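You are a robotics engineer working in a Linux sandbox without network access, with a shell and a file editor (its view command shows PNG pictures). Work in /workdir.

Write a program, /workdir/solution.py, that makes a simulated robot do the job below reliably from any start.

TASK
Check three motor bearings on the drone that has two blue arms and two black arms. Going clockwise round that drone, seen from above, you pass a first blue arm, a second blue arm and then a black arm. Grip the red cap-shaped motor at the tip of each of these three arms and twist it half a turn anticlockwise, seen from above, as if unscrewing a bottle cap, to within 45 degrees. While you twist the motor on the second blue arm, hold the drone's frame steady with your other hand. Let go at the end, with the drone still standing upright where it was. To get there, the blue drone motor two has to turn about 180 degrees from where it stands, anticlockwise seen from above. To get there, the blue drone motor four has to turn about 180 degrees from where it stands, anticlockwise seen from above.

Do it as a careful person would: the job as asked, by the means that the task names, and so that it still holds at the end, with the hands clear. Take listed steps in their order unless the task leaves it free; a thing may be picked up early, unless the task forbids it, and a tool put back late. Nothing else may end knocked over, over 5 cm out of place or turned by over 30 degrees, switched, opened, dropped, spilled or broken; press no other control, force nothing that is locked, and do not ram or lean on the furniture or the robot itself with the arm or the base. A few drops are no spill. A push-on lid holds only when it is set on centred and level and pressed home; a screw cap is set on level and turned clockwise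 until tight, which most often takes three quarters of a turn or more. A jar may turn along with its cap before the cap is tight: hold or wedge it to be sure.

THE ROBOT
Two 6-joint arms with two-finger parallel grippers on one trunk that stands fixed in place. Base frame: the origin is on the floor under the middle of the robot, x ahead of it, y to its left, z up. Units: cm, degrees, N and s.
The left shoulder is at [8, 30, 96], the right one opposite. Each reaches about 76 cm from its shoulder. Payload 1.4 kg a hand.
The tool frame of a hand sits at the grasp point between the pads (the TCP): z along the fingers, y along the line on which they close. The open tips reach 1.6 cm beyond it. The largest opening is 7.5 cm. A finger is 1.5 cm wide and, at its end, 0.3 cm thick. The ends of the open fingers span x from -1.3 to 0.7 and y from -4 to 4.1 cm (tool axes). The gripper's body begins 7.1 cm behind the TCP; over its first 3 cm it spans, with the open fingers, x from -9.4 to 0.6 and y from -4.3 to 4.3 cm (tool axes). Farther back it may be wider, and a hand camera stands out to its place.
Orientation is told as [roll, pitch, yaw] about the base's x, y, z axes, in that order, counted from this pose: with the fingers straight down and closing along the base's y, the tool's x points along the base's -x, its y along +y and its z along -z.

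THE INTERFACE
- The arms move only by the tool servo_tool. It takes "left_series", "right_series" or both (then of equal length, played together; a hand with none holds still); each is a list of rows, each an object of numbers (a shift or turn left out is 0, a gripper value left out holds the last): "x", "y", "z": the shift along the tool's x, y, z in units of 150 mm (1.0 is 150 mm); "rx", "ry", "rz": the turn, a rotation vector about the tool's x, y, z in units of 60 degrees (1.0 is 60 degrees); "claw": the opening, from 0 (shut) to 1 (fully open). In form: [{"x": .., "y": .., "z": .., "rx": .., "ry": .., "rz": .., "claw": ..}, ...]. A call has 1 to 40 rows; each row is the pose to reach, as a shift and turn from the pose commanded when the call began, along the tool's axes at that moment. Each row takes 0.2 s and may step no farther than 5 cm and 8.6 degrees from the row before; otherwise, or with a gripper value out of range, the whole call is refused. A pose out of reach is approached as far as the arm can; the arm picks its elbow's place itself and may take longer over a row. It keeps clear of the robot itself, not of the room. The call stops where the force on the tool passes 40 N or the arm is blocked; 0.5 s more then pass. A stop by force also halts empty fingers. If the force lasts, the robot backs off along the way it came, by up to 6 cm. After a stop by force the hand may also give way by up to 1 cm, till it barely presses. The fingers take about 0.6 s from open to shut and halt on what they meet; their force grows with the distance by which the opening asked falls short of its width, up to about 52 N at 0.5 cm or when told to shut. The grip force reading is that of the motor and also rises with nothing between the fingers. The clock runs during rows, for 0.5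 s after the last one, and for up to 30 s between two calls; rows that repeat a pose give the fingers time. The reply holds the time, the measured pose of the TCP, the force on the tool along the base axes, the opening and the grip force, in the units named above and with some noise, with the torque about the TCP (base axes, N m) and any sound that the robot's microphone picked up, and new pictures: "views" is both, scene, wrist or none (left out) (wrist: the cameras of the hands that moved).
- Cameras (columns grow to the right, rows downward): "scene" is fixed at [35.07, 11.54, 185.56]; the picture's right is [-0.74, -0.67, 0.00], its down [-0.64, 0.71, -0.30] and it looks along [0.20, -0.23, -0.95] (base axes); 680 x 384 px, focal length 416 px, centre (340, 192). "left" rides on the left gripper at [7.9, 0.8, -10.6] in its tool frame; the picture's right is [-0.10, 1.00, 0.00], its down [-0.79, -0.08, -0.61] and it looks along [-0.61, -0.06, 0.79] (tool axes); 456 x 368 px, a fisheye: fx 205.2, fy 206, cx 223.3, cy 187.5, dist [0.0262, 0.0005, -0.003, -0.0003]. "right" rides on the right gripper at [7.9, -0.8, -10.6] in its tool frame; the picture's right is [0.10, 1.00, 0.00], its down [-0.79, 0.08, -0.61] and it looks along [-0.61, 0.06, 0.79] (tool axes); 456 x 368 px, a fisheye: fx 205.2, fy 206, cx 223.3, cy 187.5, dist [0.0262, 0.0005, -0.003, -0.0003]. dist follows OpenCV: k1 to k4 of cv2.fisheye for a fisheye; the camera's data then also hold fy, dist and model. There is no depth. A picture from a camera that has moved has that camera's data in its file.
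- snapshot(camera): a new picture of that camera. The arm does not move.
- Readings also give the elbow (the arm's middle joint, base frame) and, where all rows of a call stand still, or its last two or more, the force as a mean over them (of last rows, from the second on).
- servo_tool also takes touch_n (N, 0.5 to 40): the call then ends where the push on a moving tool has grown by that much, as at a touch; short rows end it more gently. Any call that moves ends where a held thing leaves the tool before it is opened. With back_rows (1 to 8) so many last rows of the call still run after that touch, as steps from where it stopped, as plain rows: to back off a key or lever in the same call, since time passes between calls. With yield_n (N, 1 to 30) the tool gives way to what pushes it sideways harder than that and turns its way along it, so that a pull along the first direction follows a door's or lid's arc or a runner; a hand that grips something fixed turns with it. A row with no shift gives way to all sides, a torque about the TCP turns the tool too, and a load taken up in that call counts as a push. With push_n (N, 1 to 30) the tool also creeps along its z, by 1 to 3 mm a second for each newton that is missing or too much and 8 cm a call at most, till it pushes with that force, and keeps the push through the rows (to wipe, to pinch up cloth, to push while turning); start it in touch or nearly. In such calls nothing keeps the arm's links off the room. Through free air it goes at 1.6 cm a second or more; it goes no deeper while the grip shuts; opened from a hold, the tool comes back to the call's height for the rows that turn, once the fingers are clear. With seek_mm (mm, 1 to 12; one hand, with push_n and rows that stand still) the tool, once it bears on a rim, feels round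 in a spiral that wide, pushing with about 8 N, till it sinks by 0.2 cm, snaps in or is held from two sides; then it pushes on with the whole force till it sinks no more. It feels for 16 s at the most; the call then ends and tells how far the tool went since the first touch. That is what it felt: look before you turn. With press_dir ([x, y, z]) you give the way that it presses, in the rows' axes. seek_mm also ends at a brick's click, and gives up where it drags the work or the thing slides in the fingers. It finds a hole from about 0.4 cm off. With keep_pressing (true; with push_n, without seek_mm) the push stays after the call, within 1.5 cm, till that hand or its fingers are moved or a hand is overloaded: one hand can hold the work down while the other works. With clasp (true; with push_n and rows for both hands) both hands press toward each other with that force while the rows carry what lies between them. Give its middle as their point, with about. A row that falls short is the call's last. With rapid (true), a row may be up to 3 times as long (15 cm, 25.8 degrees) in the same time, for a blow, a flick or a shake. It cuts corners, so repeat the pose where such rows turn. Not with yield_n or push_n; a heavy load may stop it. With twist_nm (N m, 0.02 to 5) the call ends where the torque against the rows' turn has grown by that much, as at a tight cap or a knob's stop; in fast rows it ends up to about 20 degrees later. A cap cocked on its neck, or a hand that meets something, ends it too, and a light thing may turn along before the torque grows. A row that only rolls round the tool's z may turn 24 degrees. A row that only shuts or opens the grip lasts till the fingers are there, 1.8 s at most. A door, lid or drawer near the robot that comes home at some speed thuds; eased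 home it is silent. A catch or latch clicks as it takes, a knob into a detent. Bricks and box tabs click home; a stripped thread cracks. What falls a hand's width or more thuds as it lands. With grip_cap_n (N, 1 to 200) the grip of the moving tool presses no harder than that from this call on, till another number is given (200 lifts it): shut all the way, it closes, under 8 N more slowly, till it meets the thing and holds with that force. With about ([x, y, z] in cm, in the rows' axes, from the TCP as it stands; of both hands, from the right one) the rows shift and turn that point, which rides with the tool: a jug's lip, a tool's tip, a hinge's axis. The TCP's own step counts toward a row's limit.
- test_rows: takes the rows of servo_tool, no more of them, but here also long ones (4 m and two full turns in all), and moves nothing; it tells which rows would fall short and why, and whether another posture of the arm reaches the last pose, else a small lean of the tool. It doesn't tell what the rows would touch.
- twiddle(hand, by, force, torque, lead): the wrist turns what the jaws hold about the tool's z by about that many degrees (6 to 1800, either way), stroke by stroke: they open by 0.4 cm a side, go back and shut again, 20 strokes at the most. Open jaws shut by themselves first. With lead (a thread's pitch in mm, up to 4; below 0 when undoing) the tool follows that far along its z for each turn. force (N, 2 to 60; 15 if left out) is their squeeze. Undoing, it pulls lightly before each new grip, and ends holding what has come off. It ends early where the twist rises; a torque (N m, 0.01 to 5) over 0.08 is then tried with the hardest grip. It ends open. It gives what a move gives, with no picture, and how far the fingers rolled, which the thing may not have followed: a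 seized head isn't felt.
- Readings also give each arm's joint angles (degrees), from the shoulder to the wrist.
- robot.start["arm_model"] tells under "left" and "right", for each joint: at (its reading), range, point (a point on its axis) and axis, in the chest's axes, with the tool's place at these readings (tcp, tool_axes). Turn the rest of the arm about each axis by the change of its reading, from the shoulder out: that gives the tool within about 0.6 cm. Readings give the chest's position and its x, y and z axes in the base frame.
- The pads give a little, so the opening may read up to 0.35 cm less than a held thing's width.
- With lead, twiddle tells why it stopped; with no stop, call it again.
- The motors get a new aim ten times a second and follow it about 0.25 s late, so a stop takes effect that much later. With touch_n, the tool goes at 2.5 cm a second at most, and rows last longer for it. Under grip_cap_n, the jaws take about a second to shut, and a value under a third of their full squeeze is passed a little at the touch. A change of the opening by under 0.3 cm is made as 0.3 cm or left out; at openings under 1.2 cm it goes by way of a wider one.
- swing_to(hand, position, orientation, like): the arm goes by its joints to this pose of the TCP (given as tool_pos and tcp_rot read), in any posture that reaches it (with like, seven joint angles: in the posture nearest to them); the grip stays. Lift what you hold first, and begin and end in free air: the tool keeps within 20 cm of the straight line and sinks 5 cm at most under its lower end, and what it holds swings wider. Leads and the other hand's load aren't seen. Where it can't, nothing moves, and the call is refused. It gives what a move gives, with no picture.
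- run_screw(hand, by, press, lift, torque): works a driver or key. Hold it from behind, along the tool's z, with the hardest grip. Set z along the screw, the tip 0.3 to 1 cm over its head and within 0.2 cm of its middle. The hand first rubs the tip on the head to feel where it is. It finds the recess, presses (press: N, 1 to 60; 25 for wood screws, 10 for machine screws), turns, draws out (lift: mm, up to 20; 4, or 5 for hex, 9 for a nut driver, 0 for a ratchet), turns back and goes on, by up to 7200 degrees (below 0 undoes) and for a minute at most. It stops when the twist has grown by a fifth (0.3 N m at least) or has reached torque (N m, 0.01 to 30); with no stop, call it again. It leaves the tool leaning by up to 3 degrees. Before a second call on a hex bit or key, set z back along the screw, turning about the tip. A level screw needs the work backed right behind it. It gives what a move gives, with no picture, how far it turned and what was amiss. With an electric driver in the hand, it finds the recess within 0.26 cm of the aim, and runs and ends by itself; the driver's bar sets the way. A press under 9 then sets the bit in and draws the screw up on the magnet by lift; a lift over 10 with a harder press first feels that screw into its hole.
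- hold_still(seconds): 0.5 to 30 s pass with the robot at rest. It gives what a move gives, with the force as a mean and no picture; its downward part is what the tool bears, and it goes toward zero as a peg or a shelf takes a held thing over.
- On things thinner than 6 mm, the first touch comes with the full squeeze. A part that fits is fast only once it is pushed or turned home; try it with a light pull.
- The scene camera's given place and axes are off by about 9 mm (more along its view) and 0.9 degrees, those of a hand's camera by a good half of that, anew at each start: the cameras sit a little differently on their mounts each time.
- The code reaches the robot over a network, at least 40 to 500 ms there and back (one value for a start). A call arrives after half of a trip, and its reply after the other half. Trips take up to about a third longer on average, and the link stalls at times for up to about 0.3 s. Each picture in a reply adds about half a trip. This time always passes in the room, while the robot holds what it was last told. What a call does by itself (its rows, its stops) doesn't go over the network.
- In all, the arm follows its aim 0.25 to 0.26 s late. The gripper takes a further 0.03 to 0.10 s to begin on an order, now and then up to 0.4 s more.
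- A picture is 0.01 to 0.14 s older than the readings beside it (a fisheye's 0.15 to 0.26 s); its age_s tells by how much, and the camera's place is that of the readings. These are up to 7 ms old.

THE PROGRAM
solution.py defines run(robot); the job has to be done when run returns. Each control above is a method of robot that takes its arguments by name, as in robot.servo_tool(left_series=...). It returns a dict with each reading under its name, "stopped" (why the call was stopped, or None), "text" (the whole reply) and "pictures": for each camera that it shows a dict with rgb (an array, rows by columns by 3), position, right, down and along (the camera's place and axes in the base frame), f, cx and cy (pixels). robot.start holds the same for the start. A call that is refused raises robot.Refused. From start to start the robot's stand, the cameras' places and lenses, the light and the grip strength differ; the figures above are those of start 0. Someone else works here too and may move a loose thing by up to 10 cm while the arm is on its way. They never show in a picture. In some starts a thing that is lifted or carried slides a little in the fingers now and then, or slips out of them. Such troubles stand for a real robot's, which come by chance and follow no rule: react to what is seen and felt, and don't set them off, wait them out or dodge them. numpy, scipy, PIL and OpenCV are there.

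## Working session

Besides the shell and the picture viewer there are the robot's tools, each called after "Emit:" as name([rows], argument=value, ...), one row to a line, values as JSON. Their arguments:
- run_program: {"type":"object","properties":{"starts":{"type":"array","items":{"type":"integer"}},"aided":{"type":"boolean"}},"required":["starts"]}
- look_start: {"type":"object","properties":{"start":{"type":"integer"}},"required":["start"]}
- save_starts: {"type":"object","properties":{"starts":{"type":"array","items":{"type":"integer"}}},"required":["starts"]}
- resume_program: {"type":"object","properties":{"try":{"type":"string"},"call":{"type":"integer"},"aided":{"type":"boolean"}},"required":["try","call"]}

Start 0 reads:
t: 0.0
left_tool_pos: [39.76, 30.01, 88.58]
left_tcp_rot: [0.4, -0.2, -0.5]
left_contact_force: [-0.8, 0.7, 0.4]
left_ft_torque: [0.04, 0.01, -0.03]
left_gripper_width: 7.51
left_grasp_force: 0.0
left_joint angles: [0.2, 26.7, 0.0, 93.1, 60.1, 90.4, -0.3]
left_elbow: [19.91, 29.91, 119.6]
right_tool_pos: [39.92, -30.25, 88.47]
right_tcp_rot: [-0.4, -0.6, 0.0]
right_contact_force: [0.1, 0.5, 0.3]
right_ft_torque: [0.0, -0.02, 0.0]
right_gripper_width: 7.51
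right_grasp_force: 0.0
right_joint angles: [-0.2, 26.7, 0.0, 93.3, 59.4, 90.4, -0.2]
right_elbow: [19.91, -30.1, 119.59]
chest position: [0.01, -0.0, 95.99]
chest axes: [[1.0, 0.0, 0.0], [0.0, 1.0, 0.0], [0.0, 0.0, 1.0]]
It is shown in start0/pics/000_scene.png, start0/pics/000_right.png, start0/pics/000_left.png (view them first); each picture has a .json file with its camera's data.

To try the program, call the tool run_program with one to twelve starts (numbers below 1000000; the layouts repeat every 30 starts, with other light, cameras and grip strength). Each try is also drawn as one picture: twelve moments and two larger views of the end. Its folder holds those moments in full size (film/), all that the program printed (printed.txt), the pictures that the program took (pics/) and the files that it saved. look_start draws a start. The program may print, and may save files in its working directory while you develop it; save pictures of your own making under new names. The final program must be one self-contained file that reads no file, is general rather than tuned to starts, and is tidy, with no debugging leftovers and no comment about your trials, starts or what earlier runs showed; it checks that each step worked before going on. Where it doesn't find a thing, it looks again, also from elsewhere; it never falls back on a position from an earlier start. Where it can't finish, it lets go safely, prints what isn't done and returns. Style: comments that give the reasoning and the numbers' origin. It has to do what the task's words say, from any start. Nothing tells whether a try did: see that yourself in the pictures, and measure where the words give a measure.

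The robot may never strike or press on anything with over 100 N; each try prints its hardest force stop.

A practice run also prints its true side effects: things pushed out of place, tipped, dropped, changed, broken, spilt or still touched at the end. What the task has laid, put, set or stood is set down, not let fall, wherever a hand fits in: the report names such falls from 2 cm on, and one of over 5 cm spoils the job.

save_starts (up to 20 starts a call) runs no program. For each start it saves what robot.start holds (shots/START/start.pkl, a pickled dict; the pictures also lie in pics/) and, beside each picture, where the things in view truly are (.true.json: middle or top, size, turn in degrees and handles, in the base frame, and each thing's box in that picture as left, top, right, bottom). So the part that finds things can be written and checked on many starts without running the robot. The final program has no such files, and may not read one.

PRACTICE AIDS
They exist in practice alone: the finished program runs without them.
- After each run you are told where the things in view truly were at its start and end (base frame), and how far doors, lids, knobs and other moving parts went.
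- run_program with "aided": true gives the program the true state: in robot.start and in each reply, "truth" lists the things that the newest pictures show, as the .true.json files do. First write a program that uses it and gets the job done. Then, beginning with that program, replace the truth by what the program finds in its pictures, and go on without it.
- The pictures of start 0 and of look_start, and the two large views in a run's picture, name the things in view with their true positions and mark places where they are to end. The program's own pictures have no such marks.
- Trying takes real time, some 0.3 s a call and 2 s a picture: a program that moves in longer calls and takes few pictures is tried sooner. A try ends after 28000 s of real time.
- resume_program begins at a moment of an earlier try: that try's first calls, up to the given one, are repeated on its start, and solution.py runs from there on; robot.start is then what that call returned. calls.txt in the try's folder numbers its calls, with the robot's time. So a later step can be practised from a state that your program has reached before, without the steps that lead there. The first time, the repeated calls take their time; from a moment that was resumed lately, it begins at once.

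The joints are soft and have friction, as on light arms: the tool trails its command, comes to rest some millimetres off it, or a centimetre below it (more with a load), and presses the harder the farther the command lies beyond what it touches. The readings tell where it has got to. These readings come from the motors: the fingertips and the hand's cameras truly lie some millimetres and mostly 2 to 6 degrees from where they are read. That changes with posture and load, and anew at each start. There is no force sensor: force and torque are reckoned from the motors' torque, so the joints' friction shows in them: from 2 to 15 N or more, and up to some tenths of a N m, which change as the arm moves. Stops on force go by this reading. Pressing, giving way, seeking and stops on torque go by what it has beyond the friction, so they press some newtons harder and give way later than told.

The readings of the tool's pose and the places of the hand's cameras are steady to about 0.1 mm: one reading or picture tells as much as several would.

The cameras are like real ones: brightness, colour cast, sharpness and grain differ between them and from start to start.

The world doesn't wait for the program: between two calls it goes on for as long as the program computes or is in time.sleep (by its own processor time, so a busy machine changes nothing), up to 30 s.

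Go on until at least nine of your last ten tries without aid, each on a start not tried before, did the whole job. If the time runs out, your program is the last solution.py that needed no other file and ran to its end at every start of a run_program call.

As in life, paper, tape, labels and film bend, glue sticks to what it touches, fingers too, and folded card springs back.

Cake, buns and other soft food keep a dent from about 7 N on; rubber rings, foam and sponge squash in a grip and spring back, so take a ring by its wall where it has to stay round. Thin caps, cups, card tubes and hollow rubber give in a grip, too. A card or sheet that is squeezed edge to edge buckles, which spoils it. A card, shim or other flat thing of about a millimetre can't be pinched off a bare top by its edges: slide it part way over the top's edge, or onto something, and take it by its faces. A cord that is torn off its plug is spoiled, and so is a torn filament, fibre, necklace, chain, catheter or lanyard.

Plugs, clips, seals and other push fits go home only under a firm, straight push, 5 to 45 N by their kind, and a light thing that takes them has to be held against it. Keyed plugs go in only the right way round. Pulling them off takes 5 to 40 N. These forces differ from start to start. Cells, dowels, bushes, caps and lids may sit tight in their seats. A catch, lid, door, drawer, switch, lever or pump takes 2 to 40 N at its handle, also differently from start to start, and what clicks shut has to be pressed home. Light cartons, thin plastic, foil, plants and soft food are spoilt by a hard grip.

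```bash
cd /workdir; ls -laR . | head -50; for f in start0/pics/*.json; do echo $f; cat $f; echo; done; nproc; python3 -c "import cv2, numpy, scipy; print(cv2.__version__, numpy.__version__, scipy.__version__)"
```

```text
.:
total 16
drwxr-xr-x  4 agent agent 4096 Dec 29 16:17 .
drwxr-xr-x 22 root  root  4096 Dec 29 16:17 ..
drwxr-xr-x  2 agent agent 4096 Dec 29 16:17 pics
drwxr-xr-x  3 agent agent 4096 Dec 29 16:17 start0

./pics:
total 8
drwxr-xr-x 2 agent agent 4096 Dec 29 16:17 .
drwxr-xr-x 4 agent agent 4096 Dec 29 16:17 ..

./start0:
total 12
drwxr-xr-x 3 agent agent 4096 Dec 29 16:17 .
drwxr-xr-x 4 agent agent 4096 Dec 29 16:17 ..
drwxr-xr-x 2 agent agent 4096 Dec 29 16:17 pics

./start0/pics:
total 1024
drwxr-xr-x 2 agent agent   4096 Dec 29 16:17 .
drwxr-xr-x 3 agent agent   4096 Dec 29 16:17 ..
-rw-r--r-- 1 agent agent    270 Jan  1  1970 000_left.json
-rw-r--r-- 1 agent agent 251412 Jan  1  1970 000_left.png
-rw-r--r-- 1 agent agent    272 Jan  1  1970 000_right.json
-rw-r--r-- 1 agent agent 281406 Jan  1  1970 000_right.png
-rw-r--r-- 1 agent agent    197 Jan  1  1970 000_scene.json
-rw-r--r-- 1 agent agent 490436 Jan  1  1970 000_scene.png
start0/pics/000_left.json
{"position": [31.84, 30.78, 99.23], "right": [0.1056, 0.9944, 0.007], "down": [0.7846, -0.0876, 0.6138], "along": [0.6109, -0.0594, -0.7894], "f": 205.2, "cx": 223.3, "cy": 187.5, "fy": 206.0, "dist": [0.0262, 0.0005, -0.003, -0.0003], "model": "fisheye", "age_s": 0.24}
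start0/pics/000_right.json
{"position": [31.86, -30.9, 99.02], "right": [-0.0991, 0.9951, -0.0082], "down": [0.7804, 0.0829, 0.6199], "along": [0.6175, 0.0551, -0.7847], "f": 205.2, "cx": 223.3, "cy": 187.5, "fy": 206.0, "dist": [0.0262, 0.0005, -0.003, -0.0003], "model": "fisheye", "age_s": 0.199}
start0/pics/000_scene.json
{"position": [35.07, 11.54, 185.56], "right": [-0.7426, -0.6697, 0.0], "down": [-0.6381, 0.7076, -0.3037], "along": [0.2034, -0.2255, -0.9528], "f": 416.1, "cx": 340.0, "cy": 192.0, "age_s": 0.125}
2
4.12.0 2.3.5 1.16.1
```

View /workdir/start0/pics/000_scene.png

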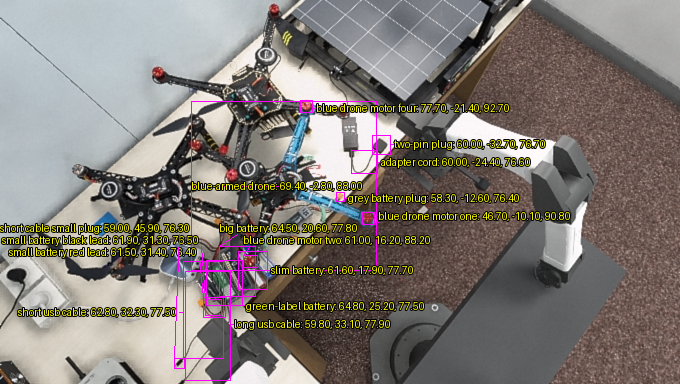

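View /workdir/start0/pics/000_right.png

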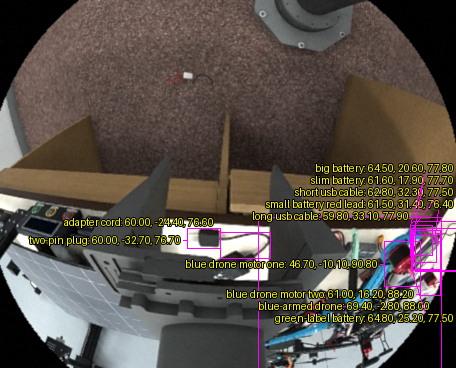

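View /workdir/start0/pics/000_left.png

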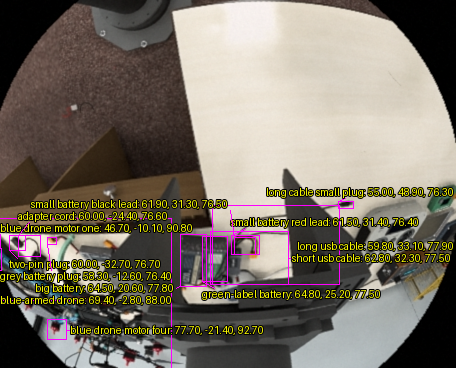

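Emit:
save_starts(starts=[0,1,2,3,4,5,6,7,8,9,10,11,12,13,14,15,16,17,18,19])

```text
shots/0: start.pkl, pics/000_scene.true.json, pics/000_right.true.json, pics/000_left.true.json
shots/1: start.pkl, pics/000_scene.true.json, pics/000_right.true.json, pics/000_left.true.json
shots/2: start.pkl, pics/000_scene.true.json, pics/000_right.true.json, pics/000_left.true.json
shots/3: start.pkl, pics/000_scene.true.json, pics/000_right.true.json, pics/000_left.true.json
shots/4: start.pkl, pics/000_scene.true.json, pics/000_right.true.json, pics/000_left.true.json
shots/5: start.pkl, pics/000_scene.true.json, pics/000_right.true.json, pics/000_left.true.json
shots/6: start.pkl, pics/000_scene.true.json, pics/000_right.true.json, pics/000_left.true.json
shots/7: start.pkl, pics/000_scene.true.json, pics/000_right.true.json, pics/000_left.true.json
shots/8: start.pkl, pics/000_scene.true.json, pics/000_right.true.json, pics/000_left.true.json
shots/9: start.pkl, pics/000_scene.true.json, pics/000_right.true.json, pics/000_left.true.json
shots/10: start.pkl, pics/000_scene.true.json, pics/000_right.true.json, pics/000_left.true.json
shots/11: start.pkl, pics/000_scene.true.json, pics/000_right.true.json, pics/000_left.true.json
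shots/12: start.pkl, pics/000_scene.true.json, pics/000_right.true.json, pics/000_left.true.json
shots/13: start.pkl, pics/000_scene.true.json, pics/000_right.true.json, pics/000_left.true.json
shots/14: start.pkl, pics/000_scene.true.json, pics/000_right.true.json, pics/000_left.true.json
shots/15: start.pkl, pics/000_scene.true.json, pics/000_right.true.json, pics/000_left.true.json
shots/16: start.pkl, pics/000_scene.true.json, pics/000_right.true.json, pics/000_left.true.json
shots/17: start.pkl, pics/000_scene.true.json, pics/000_right.true.json, pics/000_left.true.json
shots/18: start.pkl, pics/000_scene.true.json, pics/000_right.true.json, pics/000_left.true.json
shots/19: start.pkl, pics/000_scene.true.json, pics/000_right.true.json, pics/000_left.true.json
```

Emit:
save_starts(starts=[20,21,22,23,24,25,26,27,28,29,30,31,32,33,34,35,36,37,38,39])

```text
shots/20: start.pkl, pics/000_scene.true.json, pics/000_right.true.json, pics/000_left.true.json
shots/21: start.pkl, pics/000_scene.true.json, pics/000_right.true.json, pics/000_left.true.json
shots/22: start.pkl, pics/000_scene.true.json, pics/000_right.true.json, pics/000_left.true.json
shots/23: start.pkl, pics/000_scene.true.json, pics/000_right.true.json, pics/000_left.true.json
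shots/24: start.pkl, pics/000_scene.true.json, pics/000_right.true.json, pics/000_left.true.json
shots/25: start.pkl, pics/000_scene.true.json, pics/000_right.true.json, pics/000_left.true.json
shots/26: start.pkl, pics/000_scene.true.json, pics/000_right.true.json, pics/000_left.true.json
shots/27: start.pkl, pics/000_scene.true.json, pics/000_right.true.json, pics/000_left.true.json
shots/28: start.pkl, pics/000_scene.true.json, pics/000_right.true.json, pics/000_left.true.json
shots/29: start.pkl, pics/000_scene.true.json, pics/000_right.true.json, pics/000_left.true.json
shots/30: start.pkl, pics/000_scene.true.json, pics/000_right.true.json, pics/000_left.true.json
shots/31: start.pkl, pics/000_scene.true.json, pics/000_right.true.json, pics/000_left.true.json
shots/32: start.pkl, pics/000_scene.true.json, pics/000_right.true.json, pics/000_left.true.json
shots/33: start.pkl, pics/000_scene.true.json, pics/000_right.true.json, pics/000_left.true.json
shots/34: start.pkl, pics/000_scene.true.json, pics/000_right.true.json, pics/000_left.true.json
shots/35: start.pkl, pics/000_scene.true.json, pics/000_right.true.json, pics/000_left.true.json
shots/36: start.pkl, pics/000_scene.true.json, pics/000_right.true.json, pics/000_left.true.json
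shots/37: start.pkl, pics/000_scene.true.json, pics/000_right.true.json, pics/000_left.true.json
shots/38: start.pkl, pics/000_scene.true.json, pics/000_right.true.json, pics/000_left.true.json
shots/39: start.pkl, pics/000_scene.true.json, pics/000_right.true.json, pics/000_left.true.json
```

```bash
cd /workdir; ls -R shots/0; cat shots/0/pics/000_scene.true.json; python3 -c "
import pickle
s=pickle.load(open('shots/0/start.pkl','rb'))
for k,v in s.items():
    if k=='pictures':
        for c,p in v.items(): print(c,{a:(b if a!='rgb' else b.shape) for a,b in p.items()})
    else: print(k,v)
"
```

```text
shots/0:
pics
start.pkl

shots/0/pics:
000_left.json
000_left.png
000_left.true.json
000_right.json
000_right.png
000_right.true.json
000_scene.json
000_scene.png
000_scene.true.json
{"time_s": 0.0, "things": [{"name": "blue-armed drone", "centre": [69.4, -2.8, 88.0], "size": [41.7, 49.3, 24.0], "yaw": -90.0, "tilt": 0, "foot_top_z": [76.0, 100.0], "box": [191, 101, 376, 270]}, {"name": "blue drone motor one", "centre": [46.7, -10.1, 90.8], "moves": "turns", "axis": [-0.02, 0.11, 0.99], "pivot": [46.8, -10.3, 89.3], "now": -0.0, "shut_open": [0.0, 360.0], "box": [362, 212, 374, 224]}, {"name": "blue drone motor two", "centre": [61.0, 16.2, 88.2], "moves": "turns", "axis": [-0.02, 0.11, 0.99], "pivot": [61.1, 16.0, 86.7], "now": 0.0, "shut_open": [0.0, 360.0], "box": [243, 255, 257, 267]}, {"name": "blue drone motor four", "centre": [77.7, -21.4, 92.7], "moves": "turns", "axis": [-0.02, 0.11, 0.99], "pivot": [77.7, -21.6, 91.1], "now": -0.0, "shut_open": [0.0, 360.0], "box": [300, 100, 312, 112]}, {"name": "long usb cable", "centre": [59.8, 33.1, 77.9], "corners": [[70.3, 26.7, 78.1], [55.0, 47.9, 76.3], [55.0, 47.9, 76.3], [66.8, 24.9, 80.7]], "top_z": 80.8, "box": [185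, 271, 230, 380]}, {"name": "two-pin plug", "centre": [60.0, -32.7, 76.7], "size": [5.4, 3.4, 1.4], "yaw": -86.0, "tilt": 0, "foot_top_z": [76.0, 77.4], "box": [372, 135, 390, 154]}, {"name": "adapter cord", "centre": [60.0, -24.4, 76.6], "corners": [[63.4, -23.5, 77.5], [59.7, -21.2, 76.3], [59.8, -30.0, 76.7], [59.8, -30.0, 76.7]], "top_z": 77.5, "box": [351, 150, 377, 173]}, {"name": "small battery red lead", "centre": [61.5, 31.4, 76.4], "corners": [[64.5, 33.3, 76.4], [60.9, 33.2, 76.2], [60.1, 29.9, 76.2], [63.2, 28.7, 77.2]], "top_z": 77.2, "box": [203, 297, 225, 317]}, {"name": "small battery black lead", "centre": [61.9, 31.3, 76.5], "corners": [[64.4, 32.6, 76.4], [60.9, 32.4, 76.2], [60.5, 30.3, 76.2], [63.3, 29.4, 77.2]], "top_z": 77.2, "box": [205, 299, 221, 315]}, {"name": "short usb cable", "centre": [62.8, 32.3, 77.5], "corners": [[71.5, 23.9, 78.2], [59.0, 44.9, 76.3], [58.9, 44.6, 76.3], [70.7, 23.7, 78.8]], "top_z": 79.8, "box": [183, 261, 223, 358]}, {"name": "slim battery", "centre": [61.6, 17.9, 77.7], "size": [10.5, 1.9, 3.4], "yaw": 168.0, "tilt": 0, "foot_top_z": [76.0, 79.4], "box": [238, 251, 267, 289]}, {"name": "long cable small plug", "centre": [55.0, 48.9, 76.3], "size": [1.0, 0.6, 2.2], "yaw": 0.0, "tilt": 89, "foot_top_z": [76.0, 76.7]}, {"name": "green-label battery", "centre": [64.8, 25.2, 77.5], "size": [11.5, 3.7, 3.0], "yaw": 168.0, "tilt": 0, "foot_top_z": [76.0, 79.0], "box": [206, 260, 242, 305]}, {"name": "short cable small plug", "centre": [59.0, 45.9, 76.3], "size": [1.0, 0.6, 2.2], "yaw": 0.0, "tilt": 89, "foot_top_z": [76.0, 76.7], "box": [174, 358, 184, 368]}, {"name": "grey battery plug", "centre": [58.3, -12.6, 76.4], "size": [1.6, 0.8, 2.2], "yaw": -177.0, "tilt": 90, "foot_top_z": [76.0, 76.8], "box": [336, 192, 344, 201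]}, {"name": "big battery", "centre": [64.5, 20.6, 77.8], "size": [12.8, 3.9, 3.6], "yaw": 162.0, "tilt": 0, "foot_top_z": [76.0, 79.6], "box": [219, 246, 255, 296]}]}stopped None
text t: 0.0
left_tool_pos: [39.76, 30.01, 88.58]
left_tcp_rot: [0.4, -0.2, -0.5]
left_contact_force: [-0.8, 0.7, 0.4]
left_ft_torque: [0.04, 0.01, -0.03]
left_gripper_width: 7.51
left_grasp_force: 0.0
left_joint angles: [0.2, 26.7, 0.0, 93.1, 60.1, 90.4, -0.3]
left_elbow: [19.91, 29.91, 119.6]
right_tool_pos: [39.92, -30.25, 88.47]
right_tcp_rot: [-0.4, -0.6, 0.0]
right_contact_force: [0.1, 0.5, 0.3]
right_ft_torque: [0.0, -0.02, 0.0]
right_gripper_width: 7.51
right_grasp_force: 0.0
right_joint angles: [-0.2, 26.7, 0.0, 93.3, 59.4, 90.4, -0.2]
right_elbow: [19.91, -30.1, 119.59]
chest position: [0.01, -0.0, 95.99]
chest axes: [[1.0, 0.0, 0.0], [0.0, 1.0, 0.0], [0.0, 0.0, 1.0]]
t 0.0
left_tool_pos [39.76, 30.01, 88.58]
left_tcp_rot [0.4, -0.2, -0.5]
left_contact_force [-0.8, 0.7, 0.4]
left_ft_torque [0.04, 0.01, -0.03]
left_gripper_width 7.51
left_grasp_force 0.0
left_joint angles [0.2, 26.7, 0.0, 93.1, 60.1, 90.4, -0.3]
left_elbow [19.91, 29.91, 119.6]
right_tool_pos [39.92, -30.25, 88.47]
right_tcp_rot [-0.4, -0.6, 0.0]
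right_contact_force [0.1, 0.5, 0.3]
right_ft_torque [0.0, -0.02, 0.0]
right_gripper_width 7.51
right_grasp_force 0.0
right_joint angles [-0.2, 26.7, 0.0, 93.3, 59.4, 90.4, -0.2]
right_elbow [19.91, -30.1, 119.59]
chest position [0.01, -0.0, 95.99]
chest axes [[1.0, 0.0, 0.0], [0.0, 1.0, 0.0], [0.0, 0.0, 1.0]]
scene {'position': array([ 35.07,  11.54, 185.56]), 'right': array([-0.7426, -0.6697,  0.    ]), 'down': array([-0.6381,  0.7076, -0.3037]), 'along': array([ 0.2034, -0.2255, -0.9528]), 'f': 416.1, 'cx': 340.0, 'cy': 192.0, 'age_s': 0.125, 'rgb': (384, 680, 3)}
right {'position': array([ 31.86, -30.9 ,  99.02]), 'right': array([-0.0991,  0.9951, -0.0082]), 'down': array([0.7804, 0.0829, 0.6199]), 'along': array([ 0.6175,  0.0551, -0.7847]), 'f': 205.2, 'cx': 223.3, 'cy': 187.5, 'fy': 206.0, 'dist': array([ 0.0262,  0.0005, -0.003 , -0.0003]), 'model': 'fisheye', 'age_s': 0.199, 'rgb': (368, 456, 3)}
left {'position': array([31.84, 30.78, 99.23]), 'right': array([0.1056, 0.9944, 0.007 ]), 'down': array([ 0.7846, -0.0876,  0.6138]), 'along': array([ 0.6109, -0.0594, -0.7894]), 'f': 205.2, 'cx': 223.3, 'cy': 187.5, 'fy': 206.0, 'dist': array([ 0.0262,  0.0005, -0.003 , -0.0003]), 'model': 'fisheye', 'age_s': 0.24, 'rgb': (368, 456, 3)}
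arm_model {'left': {'at': [0.22, 26.68, 0.0, 93.08, 60.08, 90.44, -0.29], 'range': [[-148.0, 173.0], [-88.0, 118.0], [0.0, 0.0], [2.0, 175.0], [-88.0, 88.0], [2.0, 178.0], [-118.0, 118.0]], 'point': [[6.0, 30.0, -4.09], [8.0, 29.99, 0.0], [8.0, 29.99, 0.0], [19.85, 29.94, 23.59], [44.1, 29.85, 16.64], [48.07, 29.84, 9.25], [44.13, 29.88, 5.71]], 'axis': [[0.0, 0.0, -1.0], [0.0038, 1.0, 0.0], [0.0, 0.0, 0.0], [0.0038, 1.0, 0.0], [0.0038, 1.0, 0.0], [1.0, -0.0038, 0.0029], [-0.0029, -0.0076, 1.0]], 'slides': [False, False, False, False, False, False, False], 'tcp': [39.77, 30.02, -7.4], 'tool_axes': [[-1.0, 0.0089, -0.0028], [0.0089, 0.9999, 0.0077], [0.0029, 0.0076, -1.0]]}, 'right': {'at': [-0.22, 26.71, 0.0, 93.26, 59.44, 90.36, -0.25], 'range': [[-148.0, 173.0], [-88.0, 118.0], [0.0, 0.0], [2.0, 175.0], [-88.0, 88.0], [2.0, 178.0], [-118.0, 118.0]], 'point': [[6.0, -30.0, -4.09], [8.0, -30.01, 0.0], [8.0, -30.01, 0.0], [19.87, -30.05, 23.58], [44.09, -30.15, 16.54], [48.11, -30.17, 9.18], [44.2, -30.17, 5.61]], 'axis': [[0.0, 0.0, 1.0], [0.0039, 1.0, 0.0], [0.0, 0.0, 0.0], [0.0039, 1.0, 0.0], [0.0039, 1.0, 0.0], [-0.9999, 0.0039, -0.0103], [0.0103, -0.0063, -0.9999]], 'slides': [False, False, False, False, False, False, False], 'tcp': [39.93, -30.26, -7.53], 'tool_axes': [[-0.9999, -0.0004, -0.0103], [-0.0004, 1.0, -0.0063], [0.0103, -0.0063, -0.9999]]}}
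```

```bash
cd /workdir; python3 -c "
import json,pickle,numpy as np
for i in range(40):
    t=json.load(open(f'shots/{i}/pics/000_scene.true.json'))
    s=pickle.load(open(f'shots/{i}/start.pkl','rb'))
    d={x['name']:x for x in t['things']}
    dr=d['blue-armed drone']
    print(i,dr['centre'],dr['yaw'],dr['foot_top_z'],[ (k.split()[-1],v['centre']) for k,v in d.items() if 'motor' in k], d['blue drone motor one']['axis'], s['pictures']['scene']['position'], s['chest position'][2], s['left_tool_pos'][2], round(s['pictures']['scene']['f']))
"
python3 -c "
from PIL import Image
im=Image.open('shots/0/pics/000_scene.png').crop((130,60,420,310)).resize((1160,1000),Image.LANCZOS); im.save('pics/a.png')
"
```

```text
0 [69.4, -2.8, 88.0] -90.0 [76.0, 100.0] [('one', [46.7, -10.1, 90.8]), ('two', [61.0, 16.2, 88.2]), ('four', [77.7, -21.4, 92.7])] [-0.02, 0.11, 0.99] [ 35.07  11.54 185.56] 95.99 88.58 416
1 [64.4, 2.2, 88.0] -90.0 [76.0, 100.0] [('one', [41.7, -5.1, 90.8]), ('two', [56.0, 21.2, 88.2]), ('four', [72.7, -16.4, 92.7])] [-0.02, 0.11, 0.99] [ 59.69 -21.24 184.37] 95.99 88.99 384
2 [64.4, -7.8, 88.0] -90.0 [76.0, 100.0] [('one', [41.7, -15.1, 90.8]), ('two', [56.0, 11.2, 88.2]), ('four', [72.7, -26.4, 92.7])] [-0.02, 0.11, 0.99] [ 42.27 -25.89 188.18] 95.99 88.58 528
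3 [64.4, -2.8, 88.0] -90.0 [76.0, 100.0] [('one', [41.7, -10.1, 90.8]), ('two', [56.0, 16.2, 88.2]), ('four', [72.7, -21.4, 92.7])] [-0.02, 0.11, 0.99] [ 60.86  -6.34 189.25] 95.98 88.5 319
4 [69.4, -2.8, 88.0] -90.0 [76.0, 100.0] [('one', [46.7, -10.1, 90.8]), ('two', [61.0, 16.2, 88.2]), ('four', [77.7, -21.4, 92.7])] [-0.02, 0.11, 0.99] [ 59.63  24.44 186.44] 96.01 88.59 528
5 [64.4, 2.2, 88.0] -90.0 [76.0, 100.0] [('one', [41.7, -5.1, 90.8]), ('two', [56.0, 21.2, 88.2]), ('four', [72.7, -16.4, 92.7]), ('three', [65.9, -23.2, 90.1])] [-0.02, 0.11, 0.99] [ 53.73  28.04 182.36] 96.0 89.02 528
6 [64.4, -7.8, 88.0] -90.0 [76.0, 100.0] [('one', [41.7, -15.1, 90.8]), ('two', [56.0, 11.2, 88.2]), ('four', [72.7, -26.4, 92.7])] [-0.02, 0.11, 0.99] [ 66.56   2.44 191.63] 96.0 88.56 528
7 [64.4, -2.8, 88.0] -90.0 [76.0, 100.0] [('one', [41.7, -10.1, 90.8]), ('two', [56.0, 16.2, 88.2]), ('four', [72.7, -21.4, 92.7])] [-0.02, 0.11, 0.99] [ 74.51 -23.43 183.74] 95.99 88.53 314
8 [69.4, -2.8, 88.0] -90.0 [76.0, 100.0] [('one', [46.7, -10.1, 90.8]), ('two', [61.0, 16.2, 88.2]), ('four', [77.7, -21.4, 92.7])] [-0.02, 0.11, 0.99] [ 48.78  16.94 187.71] 96.01 88.59 521
9 [64.4, 2.2, 88.0] -90.0 [76.0, 100.0] [('one', [41.7, -5.1, 90.8]), ('two', [56.0, 21.2, 88.2]), ('four', [72.7, -16.4, 92.7])] [-0.02, 0.11, 0.99] [ 51.7  -12.18 186.42] 95.99 88.52 528
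10 [64.4, -7.8, 88.0] -90.0 [76.0, 100.0] [('one', [41.7, -15.1, 90.8]), ('two', [56.0, 11.2, 88.2]), ('four', [72.7, -26.4, 92.7])] [-0.02, 0.11, 0.99] [ 31.15 -14.85 188.66] 96.0 88.55 379
11 [64.4, -2.8, 88.0] -90.0 [76.0, 100.0] [('one', [41.7, -10.1, 90.8]), ('two', [56.0, 16.2, 88.2]), ('four', [72.7, -21.4, 92.7])] [-0.02, 0.11, 0.99] [ 32.14   6.66 187.13] 96.0 88.62 409
12 [69.4, -2.8, 88.0] -90.0 [76.0, 100.0] [('one', [46.7, -10.1, 90.8]), ('two', [61.0, 16.2, 88.2]), ('four', [77.7, -21.4, 92.7])] [-0.02, 0.11, 0.99] [ 61.35  -9.46 189.3 ] 96.0 88.55 322
13 [64.4, 2.2, 88.0] -90.0 [76.0, 100.0] [('one', [41.7, -5.1, 90.8]), ('two', [56.0, 21.2, 88.2]), ('four', [72.7, -16.4, 92.7])] [-0.02, 0.11, 0.99] [ 60.94  -7.38 186.51] 95.99 88.58 314
14 [64.4, -7.8, 88.0] -90.0 [76.0, 100.0] [('one', [41.7, -15.1, 90.8]), ('two', [56.0, 11.2, 88.2]), ('four', [72.7, -26.4, 92.7])] [-0.02, 0.11, 0.99] [ 43.19 -14.82 190.94] 96.01 88.48 341
15 [64.4, -2.8, 88.0] -90.0 [76.0, 100.0] [('one', [41.7, -10.1, 90.8]), ('two', [56.0, 16.2, 88.2]), ('four', [72.7, -21.4, 92.7])] [-0.02, 0.11, 0.99] [ 58.06  20.49 187.04] 96.0 89.21 528
16 [69.4, -2.8, 88.0] -90.0 [76.0, 100.0] [('one', [46.7, -10.1, 90.8]), ('two', [61.0, 16.2, 88.2]), ('four', [77.7, -21.4, 92.7])] [-0.02, 0.11, 0.99] [ 79.51  11.65 186.31] 96.0 88.44 528
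17 [64.4, 2.2, 88.0] -90.0 [76.0, 100.0] [('one', [41.7, -5.1, 90.8]), ('two', [56.0, 21.2, 88.2]), ('four', [72.7, -16.4, 92.7])] [-0.02, 0.11, 0.99] [ 31.36  17.94 182.41] 96.0 88.47 405
18 [64.4, -7.8, 88.0] -90.0 [76.0, 100.0] [('one', [41.7, -15.1, 90.8]), ('two', [56.0, 11.2, 88.2]), ('four', [72.7, -26.4, 92.7])] [-0.02, 0.11, 0.99] [ 32.28  -3.52 190.02] 95.99 88.54 382
19 [64.4, -2.8, 88.0] -90.0 [76.0, 100.0] [('one', [41.7, -10.1, 90.8]), ('two', [56.0, 16.2, 88.2]), ('four', [72.7, -21.4, 92.7])] [-0.02, 0.11, 0.99] [ 37.24 -18.23 186.49] 96.01 88.54 404
20 [64.4, -2.8, 88.0] -90.0 [76.0, 100.0] [('one', [41.7, -10.1, 90.8]), ('two', [56.0, 16.2, 88.2]), ('four', [72.7, -21.4, 92.7])] [-0.02, 0.11, 0.99] [ 19.91 -11.23 182.46] 96.0 88.6 444
21 [64.4, -2.8, 88.0] -90.0 [76.0, 100.0] [('one', [41.7, -10.1, 90.8]), ('two', [56.0, 16.2, 88.2]), ('four', [72.7, -21.4, 92.7])] [-0.02, 0.11, 0.99] [ 42.64  15.56 187.69] 96.01 88.58 500
22 [64.4, -2.8, 88.0] -90.0 [76.0, 100.0] [('one', [41.7, -10.1, 90.8]), ('two', [56.0, 16.2, 88.2]), ('four', [72.7, -21.4, 92.7])] [-0.02, 0.11, 0.99] [ 57.13 -10.88 188.98] 96.0 88.56 330
23 [64.4, -2.8, 88.0] -90.0 [76.0, 100.0] [('one', [41.7, -10.1, 90.8]), ('two', [56.0, 16.2, 88.2]), ('four', [72.7, -21.4, 92.7])] [-0.02, 0.11, 0.99] [ 58.92   0.67 189.56] 96.0 88.73 496
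24 [64.4, -2.8, 88.0] -90.0 [76.0, 100.0] [('one', [41.7, -10.1, 90.8]), ('two', [56.0, 16.2, 88.2]), ('four', [72.7, -21.4, 92.7])] [-0.02, 0.11, 0.99] [ 61.58  26.57 185.01] 96.01 88.59 528
25 [64.4, -2.8, 88.0] -90.0 [76.0, 100.0] [('one', [41.7, -10.1, 90.8]), ('two', [56.0, 16.2, 88.2]), ('four', [72.7, -21.4, 92.7])] [-0.02, 0.11, 0.99] [ 40.41  -4.14 188.7 ] 96.01 88.55 333
26 [64.4, -2.8, 88.0] -90.0 [76.0, 100.0] [('one', [41.7, -10.1, 90.8]), ('two', [56.0, 16.2, 88.2]), ('four', [72.7, -21.4, 92.7])] [-0.02, 0.11, 0.99] [ 22.52 -16.02 182.75] 96.0 88.49 468
27 [64.4, -2.8, 88.0] -90.0 [76.0, 100.0] [('one', [41.7, -10.1, 90.8]), ('two', [56.0, 16.2, 88.2]), ('four', [72.7, -21.4, 92.7])] [-0.02, 0.11, 0.99] [ 43.26 -26.98 185.03] 96.0 88.52 528
28 [64.4, -2.8, 88.0] -90.0 [76.0, 100.0] [('one', [41.7, -10.1, 90.8]), ('two', [56.0, 16.2, 88.2]), ('four', [72.7, -21.4, 92.7])] [-0.02, 0.11, 0.99] [ 63.2  -22.43 186.26] 96.0 88.54 354
29 [64.4, -2.8, 88.0] -90.0 [76.0, 100.0] [('one', [41.7, -10.1, 90.8]), ('two', [56.0, 16.2, 88.2]), ('four', [72.7, -21.4, 92.7])] [-0.02, 0.11, 0.99] [ 38.31 -18.63 186.54] 96.01 88.73 405
30 [69.4, -2.8, 88.0] -90.0 [76.0, 100.0] [('one', [46.7, -10.1, 90.8]), ('two', [61.0, 16.2, 88.2]), ('four', [77.7, -21.4, 92.7])] [-0.02, 0.11, 0.99] [ 50.14  32.   183.39] 96.01 88.6 528
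31 [64.4, 2.2, 88.0] -90.0 [76.0, 100.0] [('one', [41.7, -5.1, 90.8]), ('two', [56.0, 21.2, 88.2]), ('four', [72.7, -16.4, 92.7])] [-0.02, 0.11, 0.99] [ 39.1    8.18 185.82] 95.99 89.12 393
32 [64.4, -7.8, 88.0] -90.0 [76.0, 100.0] [('one', [41.7, -15.1, 90.8]), ('two', [56.0, 11.2, 88.2]), ('four', [72.7, -26.4, 92.7])] [-0.02, 0.11, 0.99] [ 24.12  -4.35 187.65] 96.02 88.54 411
33 [64.4, -2.8, 88.0] -90.0 [76.0, 100.0] [('one', [41.7, -10.1, 90.8]), ('two', [56.0, 16.2, 88.2]), ('four', [72.7, -21.4, 92.7])] [-0.02, 0.11, 0.99] [ 22.92   1.27 184.55] 96.0 88.57 397
34 [69.4, -2.8, 88.0] -90.0 [76.0, 100.0] [('one', [46.7, -10.1, 90.8]), ('two', [61.0, 16.2, 88.2]), ('four', [77.7, -21.4, 92.7])] [-0.02, 0.11, 0.99] [ 32.58   6.51 185.91] 96.02 88.57 409
35 [64.4, 2.2, 88.0] -90.0 [76.0, 100.0] [('one', [41.7, -5.1, 90.8]), ('two', [56.0, 21.2, 88.2]), ('four', [72.7, -16.4, 92.7])] [-0.02, 0.11, 0.99] [ 72.87  18.65 182.68] 96.0 88.91 528
36 [64.4, -7.8, 88.0] -90.0 [76.0, 100.0] [('one', [41.7, -15.1, 90.8]), ('two', [56.0, 11.2, 88.2]), ('four', [72.7, -26.4, 92.7])] [-0.02, 0.11, 0.99] [ 21.04 -17.86 184.77] 96.0 88.54 460
37 [64.4, -2.8, 88.0] -90.0 [76.0, 100.0] [('one', [41.7, -10.1, 90.8]), ('two', [56.0, 16.2, 88.2]), ('four', [72.7, -21.4, 92.7])] [-0.02, 0.11, 0.99] [ 53.12  12.64 188.96] 96.0 88.56 528
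38 [69.4, -2.8, 88.0] -90.0 [76.0, 100.0] [('one', [46.7, -10.1, 90.8]), ('two', [61.0, 16.2, 88.2]), ('four', [77.7, -21.4, 92.7])] [-0.02, 0.11, 0.99] [ 39.77  16.74 186.29] 96.01 88.59 446
39 [64.4, 2.2, 88.0] -90.0 [76.0, 100.0] [('one', [41.7, -5.1, 90.8]), ('two', [56.0, 21.2, 88.2]), ('four', [72.7, -16.4, 92.7]), ('three', [65.9, -23.2, 90.1])] [-0.02, 0.11, 0.99] [ 27.82  11.92 182.58] 96.0 88.54 418
```

View /workdir/pics/a.png

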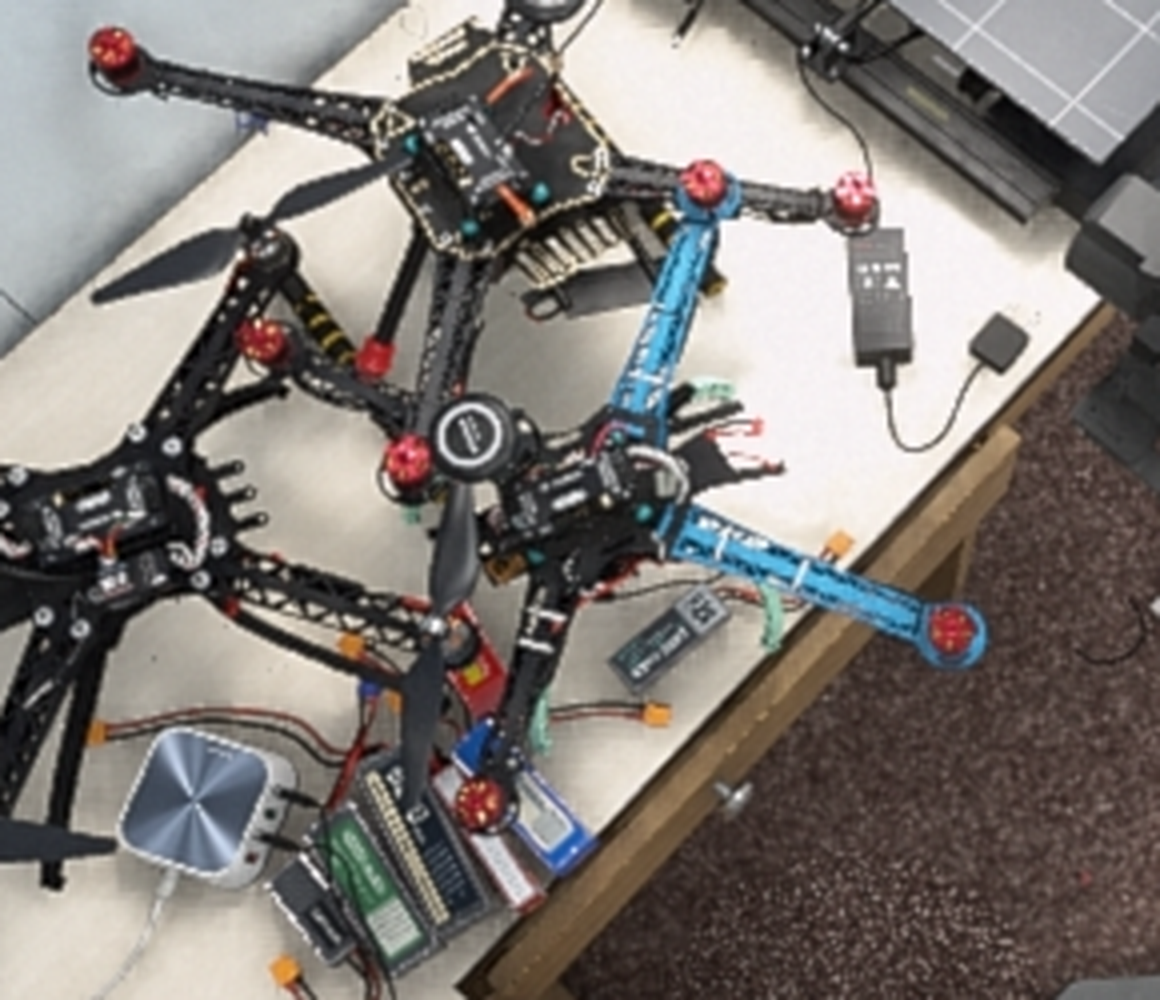

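```bash
cd /workdir; python3 -c "
from PIL import Image
for k in range(0,36,9):
    W=Image.new('RGB',(680*3,384*3))
    for j in range(9):
        W.paste(Image.open(f'shots/{k+j}/pics/000_scene.png'),((j%3)*680,(j//3)*384))
    W.save(f'pics/m{k}.png')
import json
names={}
for i in range(40):
  for c in ['scene','left','right']:
    t=json.load(open(f'shots/{i}/pics/000_{c}.true.json'))
    for x in t['things']: names.setdefault(x['name'],[]).append((i,x['centre']))
for n,v in names.items(): print(n,len(v),v[0])
"
```

```text
blue-armed drone 120 (0, [69.4, -2.8, 88.0])
blue drone motor one 120 (0, [46.7, -10.1, 90.8])
blue drone motor two 120 (0, [61.0, 16.2, 88.2])
blue drone motor four 120 (0, [77.7, -21.4, 92.7])
long usb cable 120 (0, [59.8, 33.1, 77.9])
two-pin plug 120 (0, [60.0, -32.7, 76.7])
adapter cord 120 (0, [60.0, -24.4, 76.6])
small battery red lead 108 (0, [61.5, 31.4, 76.4])
small battery black lead 120 (0, [61.9, 31.3, 76.5])
short usb cable 120 (0, [62.8, 32.3, 77.5])
slim battery 99 (0, [61.6, 17.9, 77.7])
long cable small plug 60 (0, [55.0, 48.9, 76.3])
green-label battery 120 (0, [64.8, 25.2, 77.5])
short cable small plug 87 (0, [59.0, 45.9, 76.3])
grey battery plug 51 (0, [58.3, -12.6, 76.4])
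big battery 93 (0, [64.5, 20.6, 77.8])
blue battery 24 (1, [57.0, 19.4, 77.3])
small battery 69 (1, [61.7, 33.7, 77.0])
small battery plug 102 (1, [60.5, 37.8, 76.4])
mains adapter 12 (5, [63.4, -23.2, 77.5])
skid drone motor three 6 (5, [65.9, -23.2, 90.1])
grey battery black lead 9 (6, [53.8, -12.4, 76.6])
```

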